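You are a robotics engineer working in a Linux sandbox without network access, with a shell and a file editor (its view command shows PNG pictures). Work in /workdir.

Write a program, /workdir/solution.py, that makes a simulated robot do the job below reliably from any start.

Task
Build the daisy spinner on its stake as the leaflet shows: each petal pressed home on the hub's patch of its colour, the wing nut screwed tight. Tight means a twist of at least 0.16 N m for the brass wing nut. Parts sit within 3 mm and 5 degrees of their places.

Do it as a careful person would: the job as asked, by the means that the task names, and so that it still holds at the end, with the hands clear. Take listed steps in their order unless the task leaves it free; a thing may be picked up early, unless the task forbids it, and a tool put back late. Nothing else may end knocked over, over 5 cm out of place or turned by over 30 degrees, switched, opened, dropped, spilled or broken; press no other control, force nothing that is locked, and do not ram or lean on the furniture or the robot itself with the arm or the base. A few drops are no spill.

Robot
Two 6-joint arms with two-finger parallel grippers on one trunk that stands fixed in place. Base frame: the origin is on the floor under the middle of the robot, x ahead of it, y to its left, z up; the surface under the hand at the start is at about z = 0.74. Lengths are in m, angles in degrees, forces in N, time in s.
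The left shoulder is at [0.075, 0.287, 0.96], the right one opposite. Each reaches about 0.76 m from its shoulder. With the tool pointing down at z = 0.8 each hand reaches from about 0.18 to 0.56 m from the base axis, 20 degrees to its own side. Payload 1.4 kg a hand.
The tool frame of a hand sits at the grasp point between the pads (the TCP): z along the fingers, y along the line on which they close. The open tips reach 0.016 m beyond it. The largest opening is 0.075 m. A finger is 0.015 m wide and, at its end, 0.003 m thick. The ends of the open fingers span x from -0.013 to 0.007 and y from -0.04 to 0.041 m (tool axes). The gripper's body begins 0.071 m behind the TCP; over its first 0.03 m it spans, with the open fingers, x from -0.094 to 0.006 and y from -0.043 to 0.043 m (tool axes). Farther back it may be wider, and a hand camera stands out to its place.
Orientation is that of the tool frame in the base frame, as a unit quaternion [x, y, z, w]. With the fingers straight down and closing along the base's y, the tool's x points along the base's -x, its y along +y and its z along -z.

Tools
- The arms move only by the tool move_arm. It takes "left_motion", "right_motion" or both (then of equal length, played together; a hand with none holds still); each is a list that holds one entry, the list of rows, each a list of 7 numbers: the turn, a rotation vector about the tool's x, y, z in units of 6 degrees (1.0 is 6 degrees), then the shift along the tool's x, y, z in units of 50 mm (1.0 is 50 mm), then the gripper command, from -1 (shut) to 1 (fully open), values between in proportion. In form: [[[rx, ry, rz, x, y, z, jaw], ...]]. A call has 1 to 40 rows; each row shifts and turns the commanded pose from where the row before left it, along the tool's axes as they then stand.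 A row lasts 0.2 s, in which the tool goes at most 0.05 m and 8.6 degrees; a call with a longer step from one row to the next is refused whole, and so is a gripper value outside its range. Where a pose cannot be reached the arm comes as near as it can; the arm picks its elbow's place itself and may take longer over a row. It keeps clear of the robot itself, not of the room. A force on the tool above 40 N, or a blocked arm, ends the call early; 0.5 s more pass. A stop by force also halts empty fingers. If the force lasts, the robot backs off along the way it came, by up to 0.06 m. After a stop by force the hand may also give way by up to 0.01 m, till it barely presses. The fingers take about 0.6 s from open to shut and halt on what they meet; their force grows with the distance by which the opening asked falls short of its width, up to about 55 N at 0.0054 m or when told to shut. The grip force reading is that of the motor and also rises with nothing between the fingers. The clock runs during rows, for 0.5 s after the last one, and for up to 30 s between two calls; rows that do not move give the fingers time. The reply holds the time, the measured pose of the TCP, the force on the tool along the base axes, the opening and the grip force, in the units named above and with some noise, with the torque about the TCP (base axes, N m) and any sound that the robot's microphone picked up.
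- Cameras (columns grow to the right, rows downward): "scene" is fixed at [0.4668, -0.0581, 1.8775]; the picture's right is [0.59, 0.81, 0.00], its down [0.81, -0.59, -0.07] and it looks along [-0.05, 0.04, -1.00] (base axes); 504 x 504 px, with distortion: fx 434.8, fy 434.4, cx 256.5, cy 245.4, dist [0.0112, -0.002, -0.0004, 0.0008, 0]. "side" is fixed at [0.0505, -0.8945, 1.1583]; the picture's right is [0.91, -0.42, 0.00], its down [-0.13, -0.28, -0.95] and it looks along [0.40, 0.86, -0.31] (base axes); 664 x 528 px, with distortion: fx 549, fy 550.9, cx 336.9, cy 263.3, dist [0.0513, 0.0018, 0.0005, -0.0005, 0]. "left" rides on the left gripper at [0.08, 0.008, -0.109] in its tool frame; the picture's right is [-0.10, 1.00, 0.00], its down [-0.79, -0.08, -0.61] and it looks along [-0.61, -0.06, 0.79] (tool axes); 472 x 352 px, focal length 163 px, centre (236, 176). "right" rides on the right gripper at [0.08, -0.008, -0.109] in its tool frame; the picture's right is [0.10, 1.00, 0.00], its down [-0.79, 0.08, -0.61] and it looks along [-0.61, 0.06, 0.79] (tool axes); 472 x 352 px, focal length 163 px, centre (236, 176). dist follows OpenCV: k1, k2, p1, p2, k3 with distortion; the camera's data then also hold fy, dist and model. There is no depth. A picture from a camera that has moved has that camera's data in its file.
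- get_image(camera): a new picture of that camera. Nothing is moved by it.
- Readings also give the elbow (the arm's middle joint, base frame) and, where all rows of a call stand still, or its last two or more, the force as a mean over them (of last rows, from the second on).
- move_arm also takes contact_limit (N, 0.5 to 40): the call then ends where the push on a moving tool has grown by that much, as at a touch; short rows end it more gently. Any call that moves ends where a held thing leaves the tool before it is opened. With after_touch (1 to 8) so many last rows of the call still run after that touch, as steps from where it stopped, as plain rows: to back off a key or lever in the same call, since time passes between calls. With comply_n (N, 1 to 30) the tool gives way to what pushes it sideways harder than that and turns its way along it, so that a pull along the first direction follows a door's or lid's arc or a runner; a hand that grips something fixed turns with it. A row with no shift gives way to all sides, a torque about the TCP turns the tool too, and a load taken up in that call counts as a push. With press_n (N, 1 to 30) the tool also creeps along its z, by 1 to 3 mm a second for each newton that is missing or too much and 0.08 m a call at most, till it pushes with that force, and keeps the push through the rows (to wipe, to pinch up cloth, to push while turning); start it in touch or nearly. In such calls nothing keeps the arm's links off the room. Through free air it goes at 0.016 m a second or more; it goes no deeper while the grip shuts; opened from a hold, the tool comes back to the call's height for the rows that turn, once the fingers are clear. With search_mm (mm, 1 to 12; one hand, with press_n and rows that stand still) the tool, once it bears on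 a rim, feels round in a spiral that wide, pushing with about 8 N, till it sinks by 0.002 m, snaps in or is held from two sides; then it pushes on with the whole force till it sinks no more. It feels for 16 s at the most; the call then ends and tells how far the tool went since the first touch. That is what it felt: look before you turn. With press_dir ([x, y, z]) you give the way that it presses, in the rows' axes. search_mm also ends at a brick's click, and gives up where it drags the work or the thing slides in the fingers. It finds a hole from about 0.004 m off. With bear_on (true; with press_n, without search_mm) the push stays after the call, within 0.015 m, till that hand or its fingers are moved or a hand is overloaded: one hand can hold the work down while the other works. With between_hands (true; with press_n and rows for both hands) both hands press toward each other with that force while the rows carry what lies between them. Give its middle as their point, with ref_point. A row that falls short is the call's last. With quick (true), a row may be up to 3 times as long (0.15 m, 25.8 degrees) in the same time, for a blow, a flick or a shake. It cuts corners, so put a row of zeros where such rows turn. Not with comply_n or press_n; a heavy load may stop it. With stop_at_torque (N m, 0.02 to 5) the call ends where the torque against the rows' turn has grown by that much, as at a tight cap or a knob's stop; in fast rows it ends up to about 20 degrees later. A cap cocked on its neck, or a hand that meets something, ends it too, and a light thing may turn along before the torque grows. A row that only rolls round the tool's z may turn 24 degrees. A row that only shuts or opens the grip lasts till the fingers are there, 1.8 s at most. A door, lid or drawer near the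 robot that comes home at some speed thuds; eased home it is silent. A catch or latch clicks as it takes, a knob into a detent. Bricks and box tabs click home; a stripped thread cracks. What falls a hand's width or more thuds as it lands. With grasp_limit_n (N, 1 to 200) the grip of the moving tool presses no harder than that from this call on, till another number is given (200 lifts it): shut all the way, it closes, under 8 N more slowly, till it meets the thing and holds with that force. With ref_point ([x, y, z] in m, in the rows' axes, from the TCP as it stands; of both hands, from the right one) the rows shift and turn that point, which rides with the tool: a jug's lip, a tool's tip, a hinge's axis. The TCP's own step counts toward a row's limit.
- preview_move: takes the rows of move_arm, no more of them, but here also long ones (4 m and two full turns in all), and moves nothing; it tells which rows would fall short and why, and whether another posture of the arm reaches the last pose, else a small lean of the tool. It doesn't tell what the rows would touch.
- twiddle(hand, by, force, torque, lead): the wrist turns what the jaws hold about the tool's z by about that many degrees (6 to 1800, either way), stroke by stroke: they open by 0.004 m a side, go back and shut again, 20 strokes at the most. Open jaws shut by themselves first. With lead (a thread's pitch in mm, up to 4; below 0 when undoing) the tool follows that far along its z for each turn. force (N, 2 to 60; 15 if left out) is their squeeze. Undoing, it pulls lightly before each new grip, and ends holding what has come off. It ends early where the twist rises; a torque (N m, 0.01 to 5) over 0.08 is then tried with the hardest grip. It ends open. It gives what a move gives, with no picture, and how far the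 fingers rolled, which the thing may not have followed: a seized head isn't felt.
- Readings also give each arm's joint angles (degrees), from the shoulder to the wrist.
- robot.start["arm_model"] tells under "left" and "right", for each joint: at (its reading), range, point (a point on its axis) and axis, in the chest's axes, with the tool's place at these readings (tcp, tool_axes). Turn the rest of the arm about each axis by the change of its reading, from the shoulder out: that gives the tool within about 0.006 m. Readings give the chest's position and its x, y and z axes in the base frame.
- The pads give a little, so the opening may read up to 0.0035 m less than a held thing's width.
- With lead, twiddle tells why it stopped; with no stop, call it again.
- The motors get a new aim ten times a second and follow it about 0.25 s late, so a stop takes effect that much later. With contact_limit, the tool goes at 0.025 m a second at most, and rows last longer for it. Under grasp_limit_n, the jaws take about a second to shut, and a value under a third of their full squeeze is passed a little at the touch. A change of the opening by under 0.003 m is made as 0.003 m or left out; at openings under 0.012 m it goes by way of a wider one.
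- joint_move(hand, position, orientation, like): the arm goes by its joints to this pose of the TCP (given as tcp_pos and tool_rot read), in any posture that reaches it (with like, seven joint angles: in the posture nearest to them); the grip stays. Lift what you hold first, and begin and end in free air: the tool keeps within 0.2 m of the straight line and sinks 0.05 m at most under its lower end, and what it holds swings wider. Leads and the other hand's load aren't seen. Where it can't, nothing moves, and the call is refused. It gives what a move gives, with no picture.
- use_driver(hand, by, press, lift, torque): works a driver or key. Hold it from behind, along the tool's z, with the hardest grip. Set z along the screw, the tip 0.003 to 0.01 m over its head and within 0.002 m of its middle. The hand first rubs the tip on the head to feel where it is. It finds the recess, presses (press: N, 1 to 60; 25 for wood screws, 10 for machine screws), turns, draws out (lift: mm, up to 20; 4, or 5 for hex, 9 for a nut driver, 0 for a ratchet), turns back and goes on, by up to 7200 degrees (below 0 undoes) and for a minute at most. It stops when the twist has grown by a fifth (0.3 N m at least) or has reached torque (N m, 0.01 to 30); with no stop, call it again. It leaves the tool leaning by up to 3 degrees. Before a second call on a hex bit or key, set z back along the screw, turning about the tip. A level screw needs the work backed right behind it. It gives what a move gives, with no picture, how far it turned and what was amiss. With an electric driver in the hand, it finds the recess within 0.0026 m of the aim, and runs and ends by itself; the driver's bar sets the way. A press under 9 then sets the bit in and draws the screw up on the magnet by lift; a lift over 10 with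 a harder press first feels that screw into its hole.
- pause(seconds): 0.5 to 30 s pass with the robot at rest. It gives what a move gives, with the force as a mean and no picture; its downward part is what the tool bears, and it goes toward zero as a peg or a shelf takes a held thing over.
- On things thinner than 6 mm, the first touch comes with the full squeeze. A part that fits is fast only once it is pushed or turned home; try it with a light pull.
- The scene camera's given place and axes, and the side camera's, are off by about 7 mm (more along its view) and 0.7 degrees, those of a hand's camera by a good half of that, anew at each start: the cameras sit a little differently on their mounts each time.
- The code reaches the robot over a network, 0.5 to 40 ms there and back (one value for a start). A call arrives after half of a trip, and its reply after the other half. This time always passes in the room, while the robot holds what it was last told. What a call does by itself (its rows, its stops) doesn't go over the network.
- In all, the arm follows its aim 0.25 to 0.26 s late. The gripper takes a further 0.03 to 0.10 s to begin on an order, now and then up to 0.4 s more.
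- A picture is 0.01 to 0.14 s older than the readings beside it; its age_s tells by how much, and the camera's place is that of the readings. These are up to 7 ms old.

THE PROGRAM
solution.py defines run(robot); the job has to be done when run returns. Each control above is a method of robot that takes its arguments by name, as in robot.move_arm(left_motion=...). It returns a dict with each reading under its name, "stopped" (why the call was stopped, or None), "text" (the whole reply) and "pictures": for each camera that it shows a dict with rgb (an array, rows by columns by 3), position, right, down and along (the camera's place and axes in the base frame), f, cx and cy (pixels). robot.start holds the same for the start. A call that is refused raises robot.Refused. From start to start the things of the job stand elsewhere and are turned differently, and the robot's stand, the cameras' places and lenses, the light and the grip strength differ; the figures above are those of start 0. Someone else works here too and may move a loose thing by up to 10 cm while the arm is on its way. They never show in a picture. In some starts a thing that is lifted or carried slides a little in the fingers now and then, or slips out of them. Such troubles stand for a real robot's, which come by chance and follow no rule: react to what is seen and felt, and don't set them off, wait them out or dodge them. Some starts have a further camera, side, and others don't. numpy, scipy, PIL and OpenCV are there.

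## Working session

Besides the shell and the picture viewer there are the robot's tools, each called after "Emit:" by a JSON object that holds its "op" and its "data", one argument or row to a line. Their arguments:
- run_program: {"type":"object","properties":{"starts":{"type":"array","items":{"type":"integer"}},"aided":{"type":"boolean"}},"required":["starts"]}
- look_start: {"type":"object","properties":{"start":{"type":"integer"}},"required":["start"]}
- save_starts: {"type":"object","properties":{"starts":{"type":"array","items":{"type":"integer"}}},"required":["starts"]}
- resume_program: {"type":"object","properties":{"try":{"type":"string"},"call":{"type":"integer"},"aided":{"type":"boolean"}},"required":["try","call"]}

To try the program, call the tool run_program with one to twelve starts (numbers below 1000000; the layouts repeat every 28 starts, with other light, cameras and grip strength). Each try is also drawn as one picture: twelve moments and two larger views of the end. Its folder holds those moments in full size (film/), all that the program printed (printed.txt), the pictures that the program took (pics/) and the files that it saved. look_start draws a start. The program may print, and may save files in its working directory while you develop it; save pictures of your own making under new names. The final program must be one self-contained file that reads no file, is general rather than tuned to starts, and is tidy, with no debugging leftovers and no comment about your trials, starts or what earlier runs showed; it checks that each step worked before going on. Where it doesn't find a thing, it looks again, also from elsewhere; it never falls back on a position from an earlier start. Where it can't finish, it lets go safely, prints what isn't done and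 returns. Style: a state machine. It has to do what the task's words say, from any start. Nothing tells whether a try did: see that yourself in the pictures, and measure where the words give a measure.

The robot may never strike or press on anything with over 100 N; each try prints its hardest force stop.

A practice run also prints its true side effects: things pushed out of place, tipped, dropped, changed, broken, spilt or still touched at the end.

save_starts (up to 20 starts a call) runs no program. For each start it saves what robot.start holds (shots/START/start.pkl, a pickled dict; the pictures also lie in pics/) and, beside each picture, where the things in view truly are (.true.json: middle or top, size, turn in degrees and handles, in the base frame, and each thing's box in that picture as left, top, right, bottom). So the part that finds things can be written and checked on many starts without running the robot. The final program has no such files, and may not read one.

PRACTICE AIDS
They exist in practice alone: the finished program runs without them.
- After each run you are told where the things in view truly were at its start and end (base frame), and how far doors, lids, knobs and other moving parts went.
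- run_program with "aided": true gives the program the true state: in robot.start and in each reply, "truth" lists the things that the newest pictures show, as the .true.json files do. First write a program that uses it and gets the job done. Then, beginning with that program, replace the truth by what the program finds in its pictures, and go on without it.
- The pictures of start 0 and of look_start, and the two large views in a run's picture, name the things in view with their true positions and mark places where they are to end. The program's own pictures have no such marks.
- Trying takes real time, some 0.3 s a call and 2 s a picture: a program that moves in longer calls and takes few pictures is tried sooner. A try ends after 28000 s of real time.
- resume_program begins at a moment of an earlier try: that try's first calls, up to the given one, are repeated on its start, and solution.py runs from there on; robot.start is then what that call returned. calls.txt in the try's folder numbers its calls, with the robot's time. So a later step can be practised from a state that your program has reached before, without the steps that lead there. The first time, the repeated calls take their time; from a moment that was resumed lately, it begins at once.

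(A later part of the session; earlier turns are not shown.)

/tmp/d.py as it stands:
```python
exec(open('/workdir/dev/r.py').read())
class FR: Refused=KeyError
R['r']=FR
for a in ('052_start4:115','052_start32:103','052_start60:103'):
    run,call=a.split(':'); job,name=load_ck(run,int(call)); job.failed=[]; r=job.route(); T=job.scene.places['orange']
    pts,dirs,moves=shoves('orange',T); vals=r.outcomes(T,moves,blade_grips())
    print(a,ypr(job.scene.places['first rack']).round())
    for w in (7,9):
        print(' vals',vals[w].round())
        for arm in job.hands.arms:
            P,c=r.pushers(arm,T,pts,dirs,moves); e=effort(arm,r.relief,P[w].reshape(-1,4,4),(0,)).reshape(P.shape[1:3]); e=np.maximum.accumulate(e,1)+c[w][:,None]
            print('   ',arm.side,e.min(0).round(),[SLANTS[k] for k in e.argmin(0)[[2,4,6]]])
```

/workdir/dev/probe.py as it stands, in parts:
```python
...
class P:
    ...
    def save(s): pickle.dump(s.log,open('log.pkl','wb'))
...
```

```bash
cd /workdir && cat src/h_scene.py; sed -n 1,129p src/d_things.py | grep -n "def \|^[A-Z]"
```

```text
# --------------------------------------------------------- what lies where

RACKS = ('first rack', 'second rack')
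STAND = 'stake in its cradle'
LOOSE = ('hub', *PATCHES, *RACKS, 'centre', 'nut')
GRID_STEP = 0.005
GRID = np.stack(np.meshgrid(np.arange(0.12, 0.82, GRID_STEP), np.arange(-0.62, 0.62, GRID_STEP), TABLE + 0.012,
                            indexing='ij'), 3)[:, :, 0]
# The point of each thing around which its colours are densest, the width of that spot (mm), and those colours.
SPOTS = {STAND: ((-90, 0, 15), 30, ('green', 'pine')), 'hub': ((0, 0, 12), 22, ('white',)),
         'centre': ((0, 0, 12), 14, ('brown',)), 'nut': ((0, 0, 11), 8, ('brass',)),
         **dict.fromkeys(RACKS, ((0, 0, 7), 35, ('wood',))), **{colour: ((72, 0, 7), 14, (colour,)) for colour in PATCHES}}
SEEN, WELL_SEEN, SLIGHT = 0.4, 0.62, 0.3


def flat(x, y, yaw):
    return pose(rot(Z * yaw), (x, y, 0))


def spot_of(name, T):
    return apply(T, np.array(SPOTS[name][0]) * MM)


def postures(name, spot):
    """The ways in which a thing may lie with its coloured spot over a point of the table."""
    if name == 'nut':
        lies = [(90, range(0, 360, 15)), (0, range(0, 180, 15))]
    elif name in PATCHES:
        lies = [(roll, range(0, 360, 12)) for roll in (-13, -60, 30)]
    elif name in RACKS:
        lies = [(0, np.sign(spot[1]) * np.arange(9, 172, 9))]
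    else:
        lies = [(0, {'centre': [0], 'hub': range(0, 360, 15), STAND: range(-88, 89, 4)}[name])]
    poses = []
    for roll, yaws in lies:
        T = set_down(name, turn(X, roll * DEG))
        poses += [flat(*spot[:2], yaw * DEG) @ shift(*-spot_of(name, T)[:2]) @ T for yaw in yaws]
    return poses


def distinct(guesses, count):
    """The best of some scored poses, leaving out those that are close to a better one."""
    kept = []
    for _, T in sorted(guesses, key=lambda guess: -guess[0]):
        if len(kept) < count and all(gap(T, other)[0] > 0.02 or gap(T, other)[1] > 35 * DEG for other in kept):
            kept.append(T)
    return kept


def rib_shown(name, T, picture, fronts):
    """How surely a picture shows the rib of a petal's underside (up to 1) or else its smooth upper face (down to -1)."""
    x, y = np.mgrid[48:89, -15:16]
    blade, zone = T @ BLADE, (abs(x - 68) <= 14) & (abs(y) <= 11)
    points = apply(blade, np.stack([x, y, 0 * x], 2) * MM)
    pixels = picture.project(points.reshape(-1, 3)).reshape(*x.shape, 2)
    sight = picture.pose[:3, 3] - points[zone].mean(0)
    facing = unit(sight) @ blade[:3, 2] * np.sign(blade[2, 2])
    if facing < 0.4 or not picture.shows(points[zone] + 0.003 * Z, fronts).all() or sample(picture.share(name), pixels)[zone].mean() < 0.7:
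        return 0.0
    brightness = ndimage.gaussian_filter(np.log(sample(picture.rgb, pixels).sum(2) + 30), 2, mode='nearest')[zone]
    shading = np.column_stack([(x[zone] - 68) ** i * y[zone] ** j for i in range(3) for j in range(3 - i)])
    roughness = np.std(brightness - shading @ np.linalg.lstsq(shading, brightness, rcond=None)[0])
    detail = picture.f * math.sqrt(facing) / np.linalg.norm(sight)
    return float(ramp(detail, 600, 300) * np.clip(np.log2(roughness / 0.023 + 1e-9), -1, 1))


class Scene:
    """Where the things are. The frame is the base's, as far as the cradle's first sighting tells."""

    def __init__(self):
        self.places, self.off_table, self.table_top = {'robot': np.eye(4)}, np.ones(CELLS, bool), np.ones(CELLS, bool)
        # For each petal, how much speaks for its lying upside down since it was last put down.
        self.ribs = dict.fromkeys(PATCHES, -SLIGHT)

    def without(self, *names):
        return {name: T for name, T in self.places.items() if name not in names}

    def shapes(self, *without):
        return [(SHAPES[name], T) for name, T in self.without(*without).items()]

    def near(self, name, point, within):
        """The other things that come this near to a point."""
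        return [other for other, T in self.without(name, 'robot').items()
                if np.linalg.norm(apply(T, SHAPES[other].middle) - point) < within + SHAPES[other].radius]

    def fronts(self, name, T):
        """The things that could hide a part of a thing."""
        others = self.near(name, apply(T, SHAPES[name].middle), SHAPES[name].radius + 0.03)
        others = [other for other in others if other not in RACKS and (name != STAND or other not in ('stake', 'cradle'))]
        return [(SHAPES[other], self.places[other]) for other in ['robot', *others]]

    def masks(self, name):
        """The things that could hide a thing or pass for it, short of those that it may lie on."""
        kinds = {'robot', 'leaflet', 'hub'} | (set() if name == STAND else {'stake'})
        if name in ('centre', 'nut'):
            kinds |= {*PATCHES, *RACKS, 'centre'} | ({'cradle'} if name == 'nut' else set())
        elif name in RACKS:
            kinds |= {*PATCHES, *RACKS}
        return [(SHAPES[other], T) for other, T in self.without(name).items() if other in kinds]

    def colour_spots(self, name, pictures, count):
        """The places on the table where some pictures show most of a thing's colours."""
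        _, width, paints = SPOTS[name]
        width *= MM / GRID_STEP
        sums, seen = [0] * len(paints), 0
        for picture in pictures:
            covered = cv2.dilate(silhouette(picture, picture.outlines(self.masks(name)), (0, 0), picture.size), np.ones((3, 3)))
            pixels = picture.project(GRID.reshape(-1, 3)).reshape(*GRID.shape[:2], 2)
            inside = ((pixels > 0) & (pixels < picture.size - 1)).all(2)
            weight = inside * (sample(covered, pixels, cv2.INTER_NEAREST) == 0) * picture.detail(GRID) ** 2
            sums = [total + weight * sample(picture.share(paint), pixels) for total, paint in zip(sums, paints)]
            seen = seen + weight
        density = np.prod([cv2.GaussianBlur(total / (seen + 1e-9), (0, 0), width) for total in sums], axis=0)
        peaks = np.flatnonzero((density == ndimage.maximum_filter(density, 2 * int(1.5 * width) + 1))
                               & (density > 0.02 ** len(paints)) & self.table_top[cells_of(GRID)])
        return GRID.reshape(-1, 3)[peaks[np.argsort(-density.flat[peaks])][:count]]

    def witnesses(self, points, pictures, count):
        """The pictures that show some points best."""
        merits = [picture.shows(points, self.shapes(*LOOSE, 'stake', 'cradle')).mean() ** 2 * picture.detail(points).mean()
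                  for picture in pictures]
        return [pictures[k] for k in np.argsort(merits)[::-1][:count] if merits[k] > 0]

    def raised(self, name, T, eye):
        """A pose moved toward the eye till the thing no longer dips into a rack."""
        relief = Relief({other: self.places[other] for other in RACKS if other in self.places and name not in RACKS})
        sight = eye - apply(T, SHAPES[name].middle)
        return shift(*sight / sight[2] * max(0.0, np.quantile(relief.dips(apply(T, cloud_of(name))), 0.85))) @ T

    def likeness(self, name, T, pictures):
        """How well some pictures bear out a pose, and the largest part of the outline that one of them could show."""
        scores, parts = np.array([likeness(SHAPES[name], T, picture, self.fronts(name, T)) for picture in pictures]).T
        return float(scores @ parts / (parts.sum() + 0.05)), float(parts.max())

    def on_table(self, name, T):
        """Whether a thing that was measured at T rests on the table alone."""
        rest, middle = at_rest(name, T), SHAPES[name].middle
        racks = Relief({rack: self.places[rack] for rack in RACKS if rack in self.places})
        return (apply(T, middle)[2] - apply(rest, middle)[2] < 0.009 and gap(T, rest)[1] < 14 * DEG
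                and np.mean(racks.dips(apply(rest, cloud_of(name))) > 0.002) < 0.05)

    def refine(self, name, T, picture):
        """Fits a thing to a picture, taking it to lie on the table where it seems to."""
        shape, fronts, reaches = SHAPES[name], self.fronts(name, T), COARSE[1:] + FINE
        about, close = shift(*shape.middle), picture.detail(apply(T, shape.middle)) > 450
        if name not in (*RACKS, STAND):
            T = fit(shape, T, [picture], leeway(12, 12, 12, 8 if close else 1, about @ pose(T[:3, :3].T)), reaches, fronts)[0]
            rest, reaches = at_rest(name, T), FINE
            if not self.on_table(name, T):
                return T
            T = shift(z=(apply(T, shape.middle) - apply(rest, shape.middle))[2]) @ rest
        tilt, height = {STAND: (0.05, 0.2), **dict.fromkeys(RACKS, (0.3, 1.5))}.get(name, (3, 1))
        return fit(shape, T, [picture], leeway(tilt, 10, 20, height, about @ pose(T[:3, :3].T)), reaches, fronts)[0]

    def find(self, name, pictures, spots):
        """The best score and pose of a thing whose coloured spot is near one of some points."""
        guesses = []
        for spot in spots:
            for picture in self.witnesses(ring(SHAPES[name].radius / 2, 0, 6) + spot, pictures, 1):
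                found = search(SHAPES[name], postures(name, spot), picture, max(0.025, 2 * MM * SPOTS[name][1]), self.masks(name))
                guesses += [(score + (rank == 0), self.raised(name, T, picture.pose[:3, 3])) for rank, (score, T) in enumerate(found[:6])]
        return max((self.weigh(name, T, pictures) for T in distinct(guesses, 3 + len(spots))), key=lambda option: option[0], default=(0.0, None))

    def weigh(self, name, guess, pictures):
        """The score of a guess and its pose, once it is fitted to each of the pictures that show it best."""
        T, total, scores, parts = guess, 1e-9, [0.0], [0.05]
        for picture in self.witnesses(apply(guess, SHAPES[name].hull[::5]), pictures, 3):
            fitted = self.refine(name, T, picture)
            score, part = likeness(SHAPES[name], fitted, picture, self.fronts(name, fitted))
            scores.append(score)
            parts.append(part)
            total += part * score ** 4
            T = between(T, fitted, part * score ** 4 / total)
        score = np.average(scores, weights=parts) * min(1, max(parts) / 0.4)
        if name != STAND and 'stake' in self.places:
            score *= 1 - np.mean(SHAPES['stake'].distance(apply(inv(self.places['stake']) @ T, cloud_of(name))) < 0.004)
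        return float(score), T

    def in_view(self, name, pictures):
        """Whether a thing's last place is well in view."""
        T = self.places[name]
        points = apply(T, SHAPES[name].hull[::5])
        return any(picture.shows(points, self.fronts(name, T)).mean() > 0.6 and picture.detail(points).mean() > 300
                   for picture in pictures)

    def face_up(self, name, T, pictures):
        """A petal's pose, turned over if the views of it so far show its other face on top."""
        self.ribs[name] = np.clip(self.ribs[name] + sum(rib_shown(name, T, picture, self.fronts(name, T)) for picture in pictures), -2, 2)
        if overturned(name, T) == (self.ribs[name] > 0):
            return T
        return self.weigh(name, T @ about(BLADE[:3, 3], rot(X * math.pi)), pictures)[1]

    def update(self, name, pictures, thorough=False):
        """Finds a thing in some pictures, at its last place or else anywhere; forgets it if it has gone."""
        options = [(0.0, None)]
        if name in self.places:
            T = self.places[name]
            for picture in self.witnesses(apply(T, SHAPES[name].hull[::5]), pictures, 1):
                options += [self.weigh(name, moved, pictures)
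                            for _, moved in search(SHAPES[name], [T], picture, 0.02, self.masks(name))]
            if thorough or options[-1][0] < WELL_SEEN:
                options.append(self.find(name, pictures, [spot_of(name, T)]))
        if max(score for score, _ in options) < WELL_SEEN:
            score, T = self.find(name, pictures, self.colour_spots(name, pictures, 3))
            strayed = T is not None and name in self.places and gap(T, self.places[name])[0] > 0.2
            options.append((score * (score > WELL_SEEN or not strayed), T))
        score, T = max(options, key=lambda option: option[0])
        if score >= SEEN:
            T = self.face_up(name, T, pictures) if name in PATCHES else T
            self.places[name] = at_rest(name, T) if name in RACKS or self.on_table(name, T) else T
        else:
            self.places.pop(name, None)
        return score

    def find_stand(self, pictures):
        """Finds the stake in its cradle and the leaflet behind it."""
        score, T = self.find(STAND, pictures, self.colour_spots(STAND, pictures, 3))
        if score >= SEEN:
            self.places['stake'] = self.places['cradle'] = T
            shape, T = SHAPES['leaflet'], T @ shift(0.17)
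            for radius in (0.2, 0.05):
                guesses = [T @ turn(Z, yaw * DEG) for yaw in range(-9, 10, 3)]
                T = (search(shape, guesses, pictures[0], radius, self.masks('leaflet')) or [(0, T)])[0][1]
            self.places['leaflet'] = fit(shape, T, pictures, leeway(0.05, 5, 30, 0.2), COARSE)[0]
        return score

    def find_table(self, picture):
        """Notes the cells of the map that show the bare table or a known thing on it, and the outline around them."""
        known = silhouette(picture, picture.outlines(self.shapes('robot', 'leaflet')), (0, 0), picture.size)
        bare = cv2.morphologyEx((picture.share('table') > 0.5).astype(np.uint8), cv2.MORPH_OPEN, np.ones((5, 5)))
        top = cv2.morphologyEx(bare | cv2.dilate(known, np.ones((5, 5))), cv2.MORPH_CLOSE, np.ones((7, 7)))
        pieces = ndimage.label(top)[0]
        top = np.pad(pieces == np.bincount(pieces[pieces > 0]).argmax(), 1).astype(np.uint8)
        pixels = picture.project(np.column_stack([CELL_PLACES.reshape(-1, 2), np.full(CELLS.prod(), TABLE)]))
        self.off_table &= sample(cv2.erode(top, np.ones((7, 7))), pixels.reshape(*CELLS, 2) + 1, cv2.INTER_NEAREST) == 0
        outline = cv2.convexHull(cv2.findNonZero((~self.off_table).astype(np.uint8)))
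        self.table_top = cv2.dilate(cv2.fillConvexPoly(np.zeros(CELLS, np.uint8), outline, 1), np.ones((21, 21))) > 0

    def survey(self, names, pictures):
        """Finds those things anew that are missing or should be in view."""
        for name in names:
            if name not in self.places or self.in_view(name, pictures):
                self.update(name, pictures)

    def bare(self, points, picture, fronts):
        """Whether nothing unknown lies on these points of the table; else notes that something does."""
        points = points[picture.shows(points, self.shapes() + fronts)]
        covered = points[sample(picture.share('vivid'), picture.project(points)[None])[0] > 0.5] if len(points) else []
        if len(covered) > 10:
            self.places['something'] = shift(*covered.mean(0))
        return len(covered) <= 10
3:TABLE = 0.74
4:PATCHES = {'red': 0, 'orange': 60, 'yellow': 120, 'green': 180, 'blue': 240, 'purple': 300}
5:TIP = 0.016
7:BLADE = shift(z=0.0072) @ turn(X, 27.7 * DEG)
8:PETAL_TIP, BAR = np.array([0.11, 0, 0.0072]), np.array([0.011, 0, 0.00575])
9:OVER = about(BAR, rot(X * math.pi))
12:def finger_sections(side, opening):
19:def fingers_shape(opening):
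30:def palm_shape(opening):
38:def robot_shape():
44:def leaflet_shape():
46:    def level(x0, x1, z):
53:def cradle_shape():
63:def stake_shape(shape):
65:    def upright(x, half, z0, z1):
73:def rack_shape():
83:def hub_shape():
95:def petal_shape(colour):
106:def centre_shape():
114:def nut_shape():
124:SHAPES = {'robot': robot_shape(), 'leaflet': leaflet_shape(), 'cradle': cradle_shape(), 'stake': stake_shape(Shape()),
```

```bash
cd /workdir; ls -d runs/*start{4,32,60,88,116,5,33,61,117} 2>/dev/null; cat dev/d.py | head -40
```

```text
runs/033_start32
runs/033_start33
runs/038_start4
runs/038_start5
runs/042_start5
runs/051_start32
runs/051_start4
runs/051_start60
runs/052_start32
runs/052_start4
runs/052_start60
runs/053_start117
runs/054_start4
runs/055_start4
runs/056_start4
runs/057_start4
runs/058_start4
runs/059_start4
runs/060_start116
runs/060_start88
"""dev: helpers that go with the final modules"""
exec(open('/workdir/dev/h.py').read())
def stake_truth(t):
    a=(t['yaw']+90)*DEG; return pose(rot(Z*a),(t['centre'][0],t['centre'][1],TABLE))@shift(0.1175)
def petal_truth(t):
    col=t['name'].split()[0]; return pose(rot(Z*(t['yaw']+PATCHES[col])*DEG)@rot(-X*t['tilt']*DEG),t['centre'])@shift(-0.049,0,-0.0073)
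def world(tr):
    W={'robot':np.eye(4)}; W['stake']=W['cradle']=stake_truth(tr['spinner stake'])
    for n,t in tr.items():
        c=np.array(t['centre']); R=rot(Z*t['yaw']*DEG)
        if n.endswith(' petal'): W[n.split()[0]]=petal_truth(t)
        elif 'rack' in n: W[('first' if 'left' in n else 'second')+' rack']=pose(R,(*c[:2],TABLE))
        elif 'hub' in n: W['hub']=pose(R,(*c[:2],TABLE))
        elif 'centre' in n: W['centre']=pose(R,(*c[:2],c[2]-0.008))
        elif 'nut' in n: W['nut']=pose(R@rot(X*90*DEG),c)@shift(z=-0.0125)
        elif 'leaflet' in n: W['leaflet']=pose(R@rot(Z*90*DEG),(*c[:2],TABLE))@shift(-0.0965)
    return W
TR=pickle.load(open('/workdir/dev/truths.pkl','rb'))
START=int(os.getcwd().split('start')[-1]) if '_start' in os.getcwd() else None
def pack(p,width=0.075):
    d=dict(p.__dict__); d['shares']={}; d['rgb']=np.clip(np.round(p.rgb*(p.table_colour/TABLE_COLOUR)),0,255).astype(np.uint8); d['blockers']=[(None,T) for s,T in p.blockers]; d['width']=width; return d
def unpack(d):
    p=Picture.__new__(Picture); p.__dict__.update(d); p.rgb=(p.rgb*(TABLE_COLOUR/p.table_colour)).astype(np.float32); p.shares={}; p.blockers=[(hand_shape_seen(d['width']),T) for s,T in d['blockers']]; return p
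PARTS=['hub','yellow','orange','red','purple','blue','green','centre','nut']
import json
def from_file(f,tc=None):
    d=json.load(open(f[:-4]+'.json')); d['rgb']=np.array(Image.open(f).convert('RGB')); return d
def head(f):
    """the definitions of a test script"""
    exec(open(f'/workdir/dev/{f}.py').read().split("\nif __name__")[0],globals())
```

```bash
cd /workdir && cut -c1-110 runs/065_start200/calls.txt | sed -n 95,200p | awk '{printf "%s | ", $0} NR%4==0{print ""}' | cut -c1-260; ls runs/065_start200/pics | grep png | tr '\n' ' ' | cut -c1-1800
```

```text
95 154.0 s move_arm | 96 154.9 s move_arm | 97 156.6 s move_arm | 98 157.1 s preview_move | 
99 161.8 s move_arm | 100 161.9 s get_image | 101 161.9 s preview_move | 102 166.0 s move_arm | 
103 166.0 s get_image | 104 171.9 s preview_move | 105 178.6 s move_arm | 106 179.0 s preview_move | 
107 187.6 s move_arm | 108 187.6 s get_image | 109 188.9 s move_arm | 110 188.9 s get_image | 
111 190.5 s move_arm | 112 193.6 s move_arm | 113 195.4 s move_arm | 114 195.4 s preview_move | 
115 196.9 s move_arm | 116 196.9 s get_image | 117 197.2 s preview_move | 118 203.5 s move_arm | 
119 203.5 s get_image | 120 216.0 s preview_move | 121 223.3 s move_arm | 122 223.8 s preview_move | 
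123 230.7 s move_arm | 124 230.7 s get_image | 125 232.1 s move_arm | 126 232.1 s get_image | 
127 233.9 s move_arm | 128 235.6 s move_arm | 129 237.1 s move_arm | 130 241.4 s move_arm | 
131 242.3 s move_arm | 132 243.9 s move_arm | 133 245.6 s move_arm | 134 245.8 s preview_move | 
135 251.6 s move_arm | 136 251.6 s get_image | 137 251.6 s preview_move | 138 256.1 s move_arm | 
139 256.1 s get_image | 140 271.0 s preview_move | 141 273.3 s move_arm | 142 273.3 s get_image | 
143 274.7 s move_arm | 144 274.7 s get_image | 145 276.5 s move_arm | 146 278.2 s move_arm | 
147 279.7 s move_arm | 148 283.6 s move_arm | 149 284.5 s move_arm | 150 286.0 s move_arm | 
151 287.8 s move_arm | 152 287.8 s preview_move | 153 290.8 s move_arm | 154 290.8 s get_image | 
155 290.8 s preview_move | 156 294.3 s move_arm | 157 294.3 s get_image | 158 296.8 s preview_move | 
159 302.3 s move_arm | 160 302.3 s get_image | 161 303.1 s preview_move | 162 308.0 s move_arm | 
163 308.0 s get_image | 164 308.1 s preview_move | 165 313.6 s move_arm | 166 313.6 s get_image | 
167 313.7 s preview_move | 168 319.6 s move_arm | 169 319.6 s get_image | 170 320.0 s preview_move | 
171 325.9 s move_arm | 172 325.9 s get_image | 173 326.4 s preview_move | 174 330.9 s move_arm | 
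175 330.9 s get_image | 176 331.0 s preview_move | 177 334.7 s move_arm | 178 334.7 s get_image | 
179 334.8 s preview_move | 180 338.1 s move_arm | 181 338.2 s get_image | 182 338.2 s preview_move | 
183 343.1 s move_arm | 184 343.1 s get_image | 185 344.3 s preview_move | 186 350.4 s move_arm | 
187 350.5 s preview_move | 188 355.4 s move_arm | 189 355.4 s get_image | 190 355.5 s preview_move | 
191 361.6 s move_arm | 192 361.6 s get_image | 193 362.6 s preview_move | 194 368.7 s move_arm | 
195 368.7 s get_image | 196 368.9 s preview_move | 197 372.4 s move_arm | 198 372.4 s get_image | 
199 377.6 s preview_move | 200 383.3 s move_arm | 
000_left.png 000_right.png 000_scene.png 000_side.png 001_left.png 003_right.png 005_scene.png 010_left.png 013_left.png 017_left.png 020_left.png 024_left.png 028_left.png 031_left.png 038_right.png 041_right.png 045_right.png 048_right.png 052_right.png 056_right.png 059_right.png 063_right.png 067_right.png 071_right.png 073_right.png 075_right.png 079_right.png 083_right.png 094_left.png 098_left.png 102_left.png 104_left.png 106_left.png 110_left.png 114_left.png 122_left.png 125_left.png 132_right.png 134_right.png 140_right.png 144_right.png 151_left.png 153_left.png 164_left.png 167_left.png 171_left.png 173_left.png 184_left.png 187_left.png 191_scene.png 194_left.png 197_left.png 201_left.png 204_left.png 207_left.png 210_left.png 214_left.png 217_left.png 222_right.png 226_right.png 229_right.png 232_right.png 236_scene.png 239_left.png 242_left.png 246_scene.png 249_left.png 252_left.png 255_scene.png 258_left.png 261_left.png 264_left.png 268_left.png 271_left.png 274_left.png 277_left.png 280_left.png 284_left.png 287_left.png 290_scene.png 293_left.png 296_left.png 299_left.png 302_left.png 306_scene.png 309_left.png 312_left.png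 315_left.png 318_left.png 322_left.png 325_left.png 328_left.png 331_left.png 336_right.png 340_right.png 343_right.png 346_right.png 349_scene.png 352_left.png 355_left.png 358_scene.png 361_left.png 364_left.png 367_scene.png 370_left.png 373_left.png 376_scene.png 379_left.png 382_left.png 385_scene.png 388_left.png 391_left.png 394_scene.png 397_left.png 400_left.png 403_scene.png 406_left.png 409_left.png 412_left.png 415_left.png 418_left.png 421_left.png 424_left.png 428_left.png 431_left.png 434_left.png 437_scene.png 440_left.png 443_left.png 446_scene.png 449_left.png 452_left.png 455_scene.png 458_left.png 461_left.png
```

```bash
cd /workdir && python3 - <<'P'
from PIL import Image
fs=['125_left','132_right','134_right','140_right','144_right','151_left','153_left','164_left','167_left','171_left','173_left','184_left','187_left','201_left','204_left']
W=Image.new('RGB',(472*4,352*4))
from PIL import ImageDraw
for i,f in enumerate(fs):
    im=Image.open(f'runs/065_start200/pics/{f}.png').convert('RGB'); ImageDraw.Draw(im).text((5,5),f,fill=(255,255,0)); W.paste(im,(i%4*472,i//4*352))
s=Image.open('runs/065_start200/pics/191_scene.png').convert('RGB').crop((30,220,250,400)).resize((430,352),Image.LANCZOS); W.paste(s,(3*472,3*352))
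W.resize((1600,1193),Image.LANCZOS).save('view/a.png')
P
```

```text
(no output)
```

View /workdir/view/a.png

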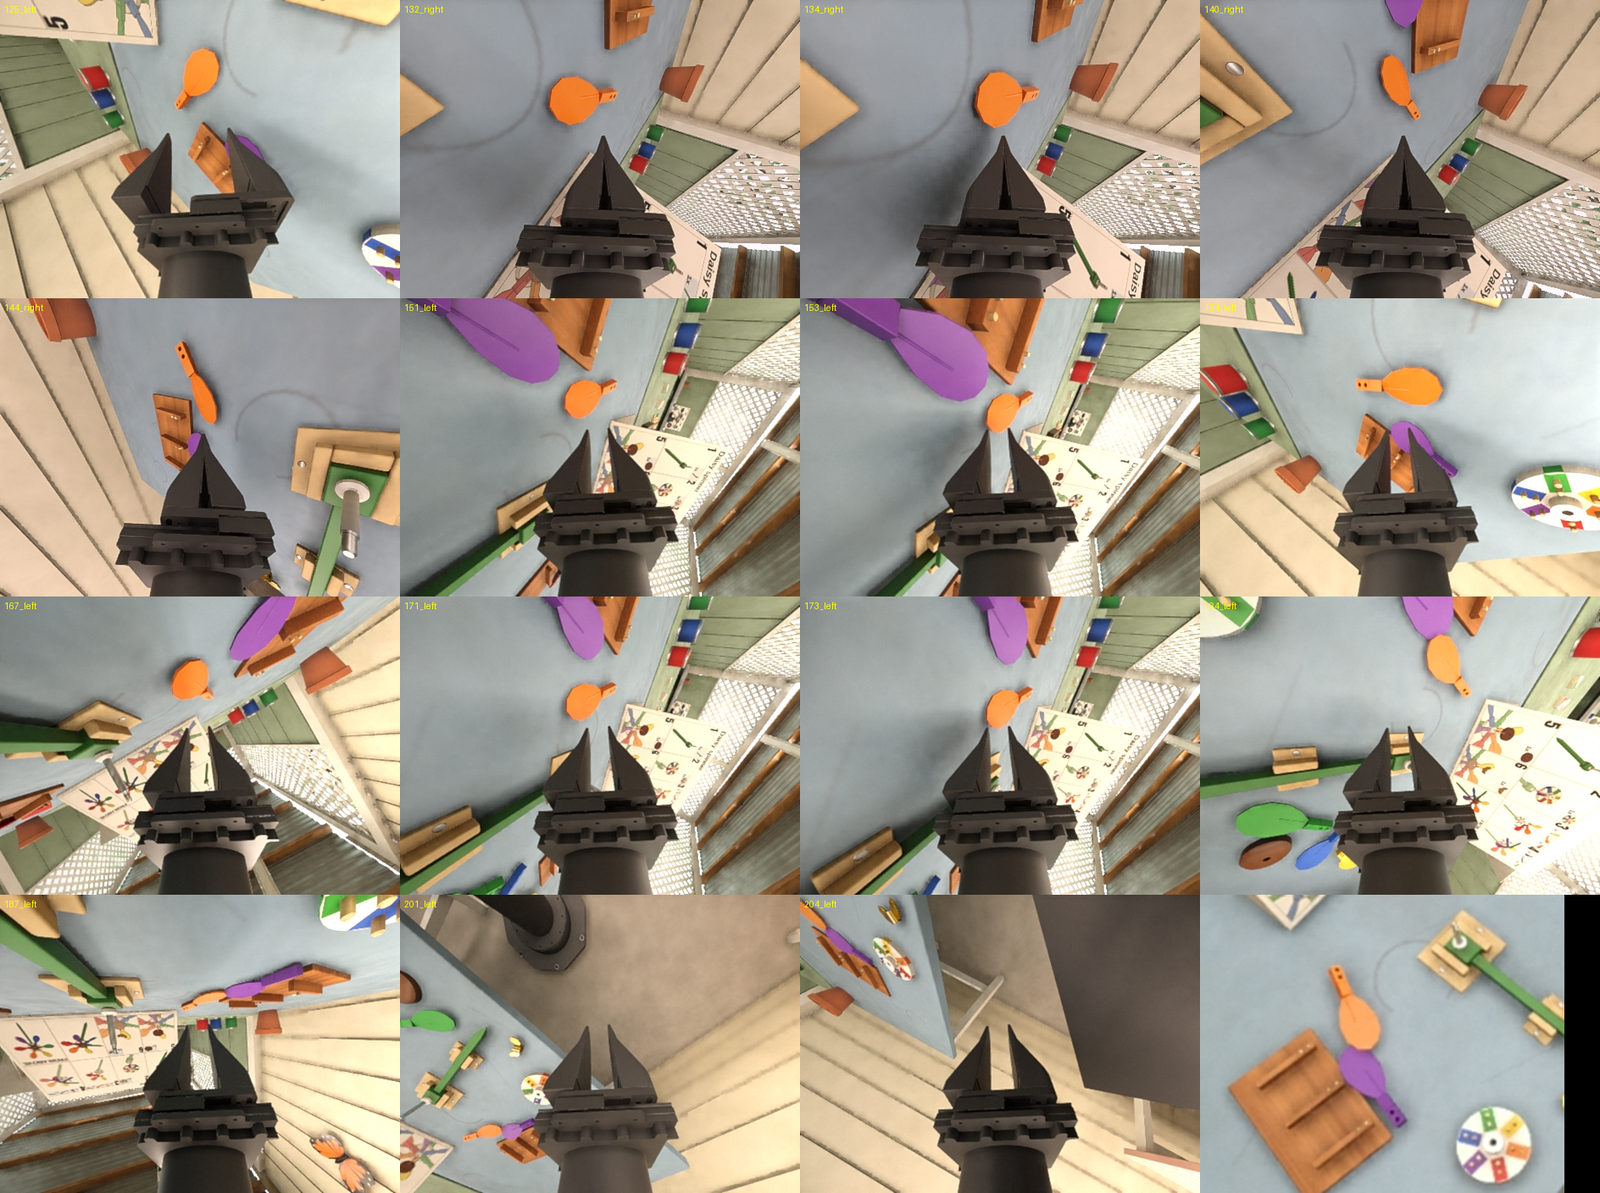

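```bash
cd /workdir && ls runs/060_start116/ck runs/060_start88/ck | tr '\n' ' ' | cut -c1-600; echo; grep -n "^==" runs/060_start116/log.txt | head -40; ls -d runs/0[56]*_start* | awk -F'start' '{print $0, $2%28}' | awk '$2==5 || $2==4'
```

```text
runs/060_start116/ck: 0.pkl 1001.pkl 1007.pkl 1013.pkl 1019.pkl 103.pkl 1034.pkl 113.pkl 119.pkl 127.pkl 137.pkl 144.pkl 150.pkl 162.pkl 168.pkl 176.pkl 182.pkl 192.pkl 199.pkl 205.pkl 215.pkl 237.pkl 245.pkl 255.pkl 262.pkl 268.pkl 282.pkl 320.pkl 331.pkl 337.pkl 347.pkl 380.pkl 393.pkl 4.pkl 401.pkl 411.pkl 418.pkl 424.pkl 438.pkl 464.pkl 475.pkl 481.pkl 49.pkl 493.pkl 5.pkl 500.pkl 506.pkl 516.pkl 518.pkl 519.pkl 522.pkl 528.pkl 538.pkl 55.pkl 563.pkl 575.pkl 583.pkl 595.pkl 602.pkl 610.pkl 622.pkl 65.pkl 673.pkl 685.pkl 691.pkl 701.pkl 72.pkl 727.pkl 733.pkl 745.pkl 765.pkl 773.pkl 785.pkl

1:== 0 t0 cpu0 wake None None
4:== 4 t3 cpu1 find_stake None None
16:== 5 t3 cpu7 calibrate None None
17:== 49 t77 cpu10 choose None right
18:== 49 t77 cpu11 study blue aside right
20:== 55 t86 cpu12 decide blue aside right
22:== 55 t86 cpu14 take blue aside right
29:== 65 t100 cpu15 carry blue aside right
35:== 72 t114 cpu17 choose blue aside right
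36:== 72 t114 cpu18 study centre aside right
41:== 80 t131 cpu18 decide centre aside left
43:== 80 t131 cpu21 take centre aside left
50:== 90 t143 cpu21 carry centre aside left
56:== 97 t156 cpu24 choose centre aside left
57:== 97 t156 cpu24 study orange aside left
60:== 103 t164 cpu26 decide orange aside left
67:== 103 t164 cpu30 slide orange aside left
71:== 113 t192 cpu30 study orange aside right
73:== 119 t200 cpu31 decide orange aside right
83:== 119 t200 cpu43 study purple aside right
87:== 127 t231 cpu45 decide purple aside left
90:== 127 t231 cpu48 take purple aside left
97:== 137 t244 cpu49 carry purple aside left
103:== 144 t257 cpu52 choose purple aside left
104:== 144 t257 cpu52 study orange aside left
107:== 150 t263 cpu53 decide orange aside left
111:== 150 t263 cpu59 slide orange aside left
117:== 162 t291 cpu59 study orange aside left
120:== 168 t298 cpu61 decide orange aside left
124:== 168 t298 cpu66 slide orange aside left
128:== 176 t320 cpu66 study orange aside left
130:== 182 t331 cpu68 decide orange aside left
134:== 182 t331 cpu73 take orange aside left
141:== 192 t347 cpu74 carry orange aside left
147:== 199 t359 cpu77 choose orange aside left
148:== 199 t359 cpu77 study hub left
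154:== 205 t366 cpu79 decide hub left
156:== 205 t366 cpu79 take hub left
163:== 215 t379 cpu79 carry hub left
165:== 215 t379 cpu79 build_on_axle hub left
runs/051_start32 4
runs/051_start4 4
runs/051_start60 4
runs/052_start32 4
runs/052_start4 4
runs/052_start60 4
runs/053_start117 5
runs/054_start4 4
runs/055_start4 4
runs/056_start4 4
runs/057_start4 4
runs/058_start4 4
runs/059_start4 4
runs/060_start116 4
runs/060_start88 4
runs/065_start200 4
runs/065_start201 5
```

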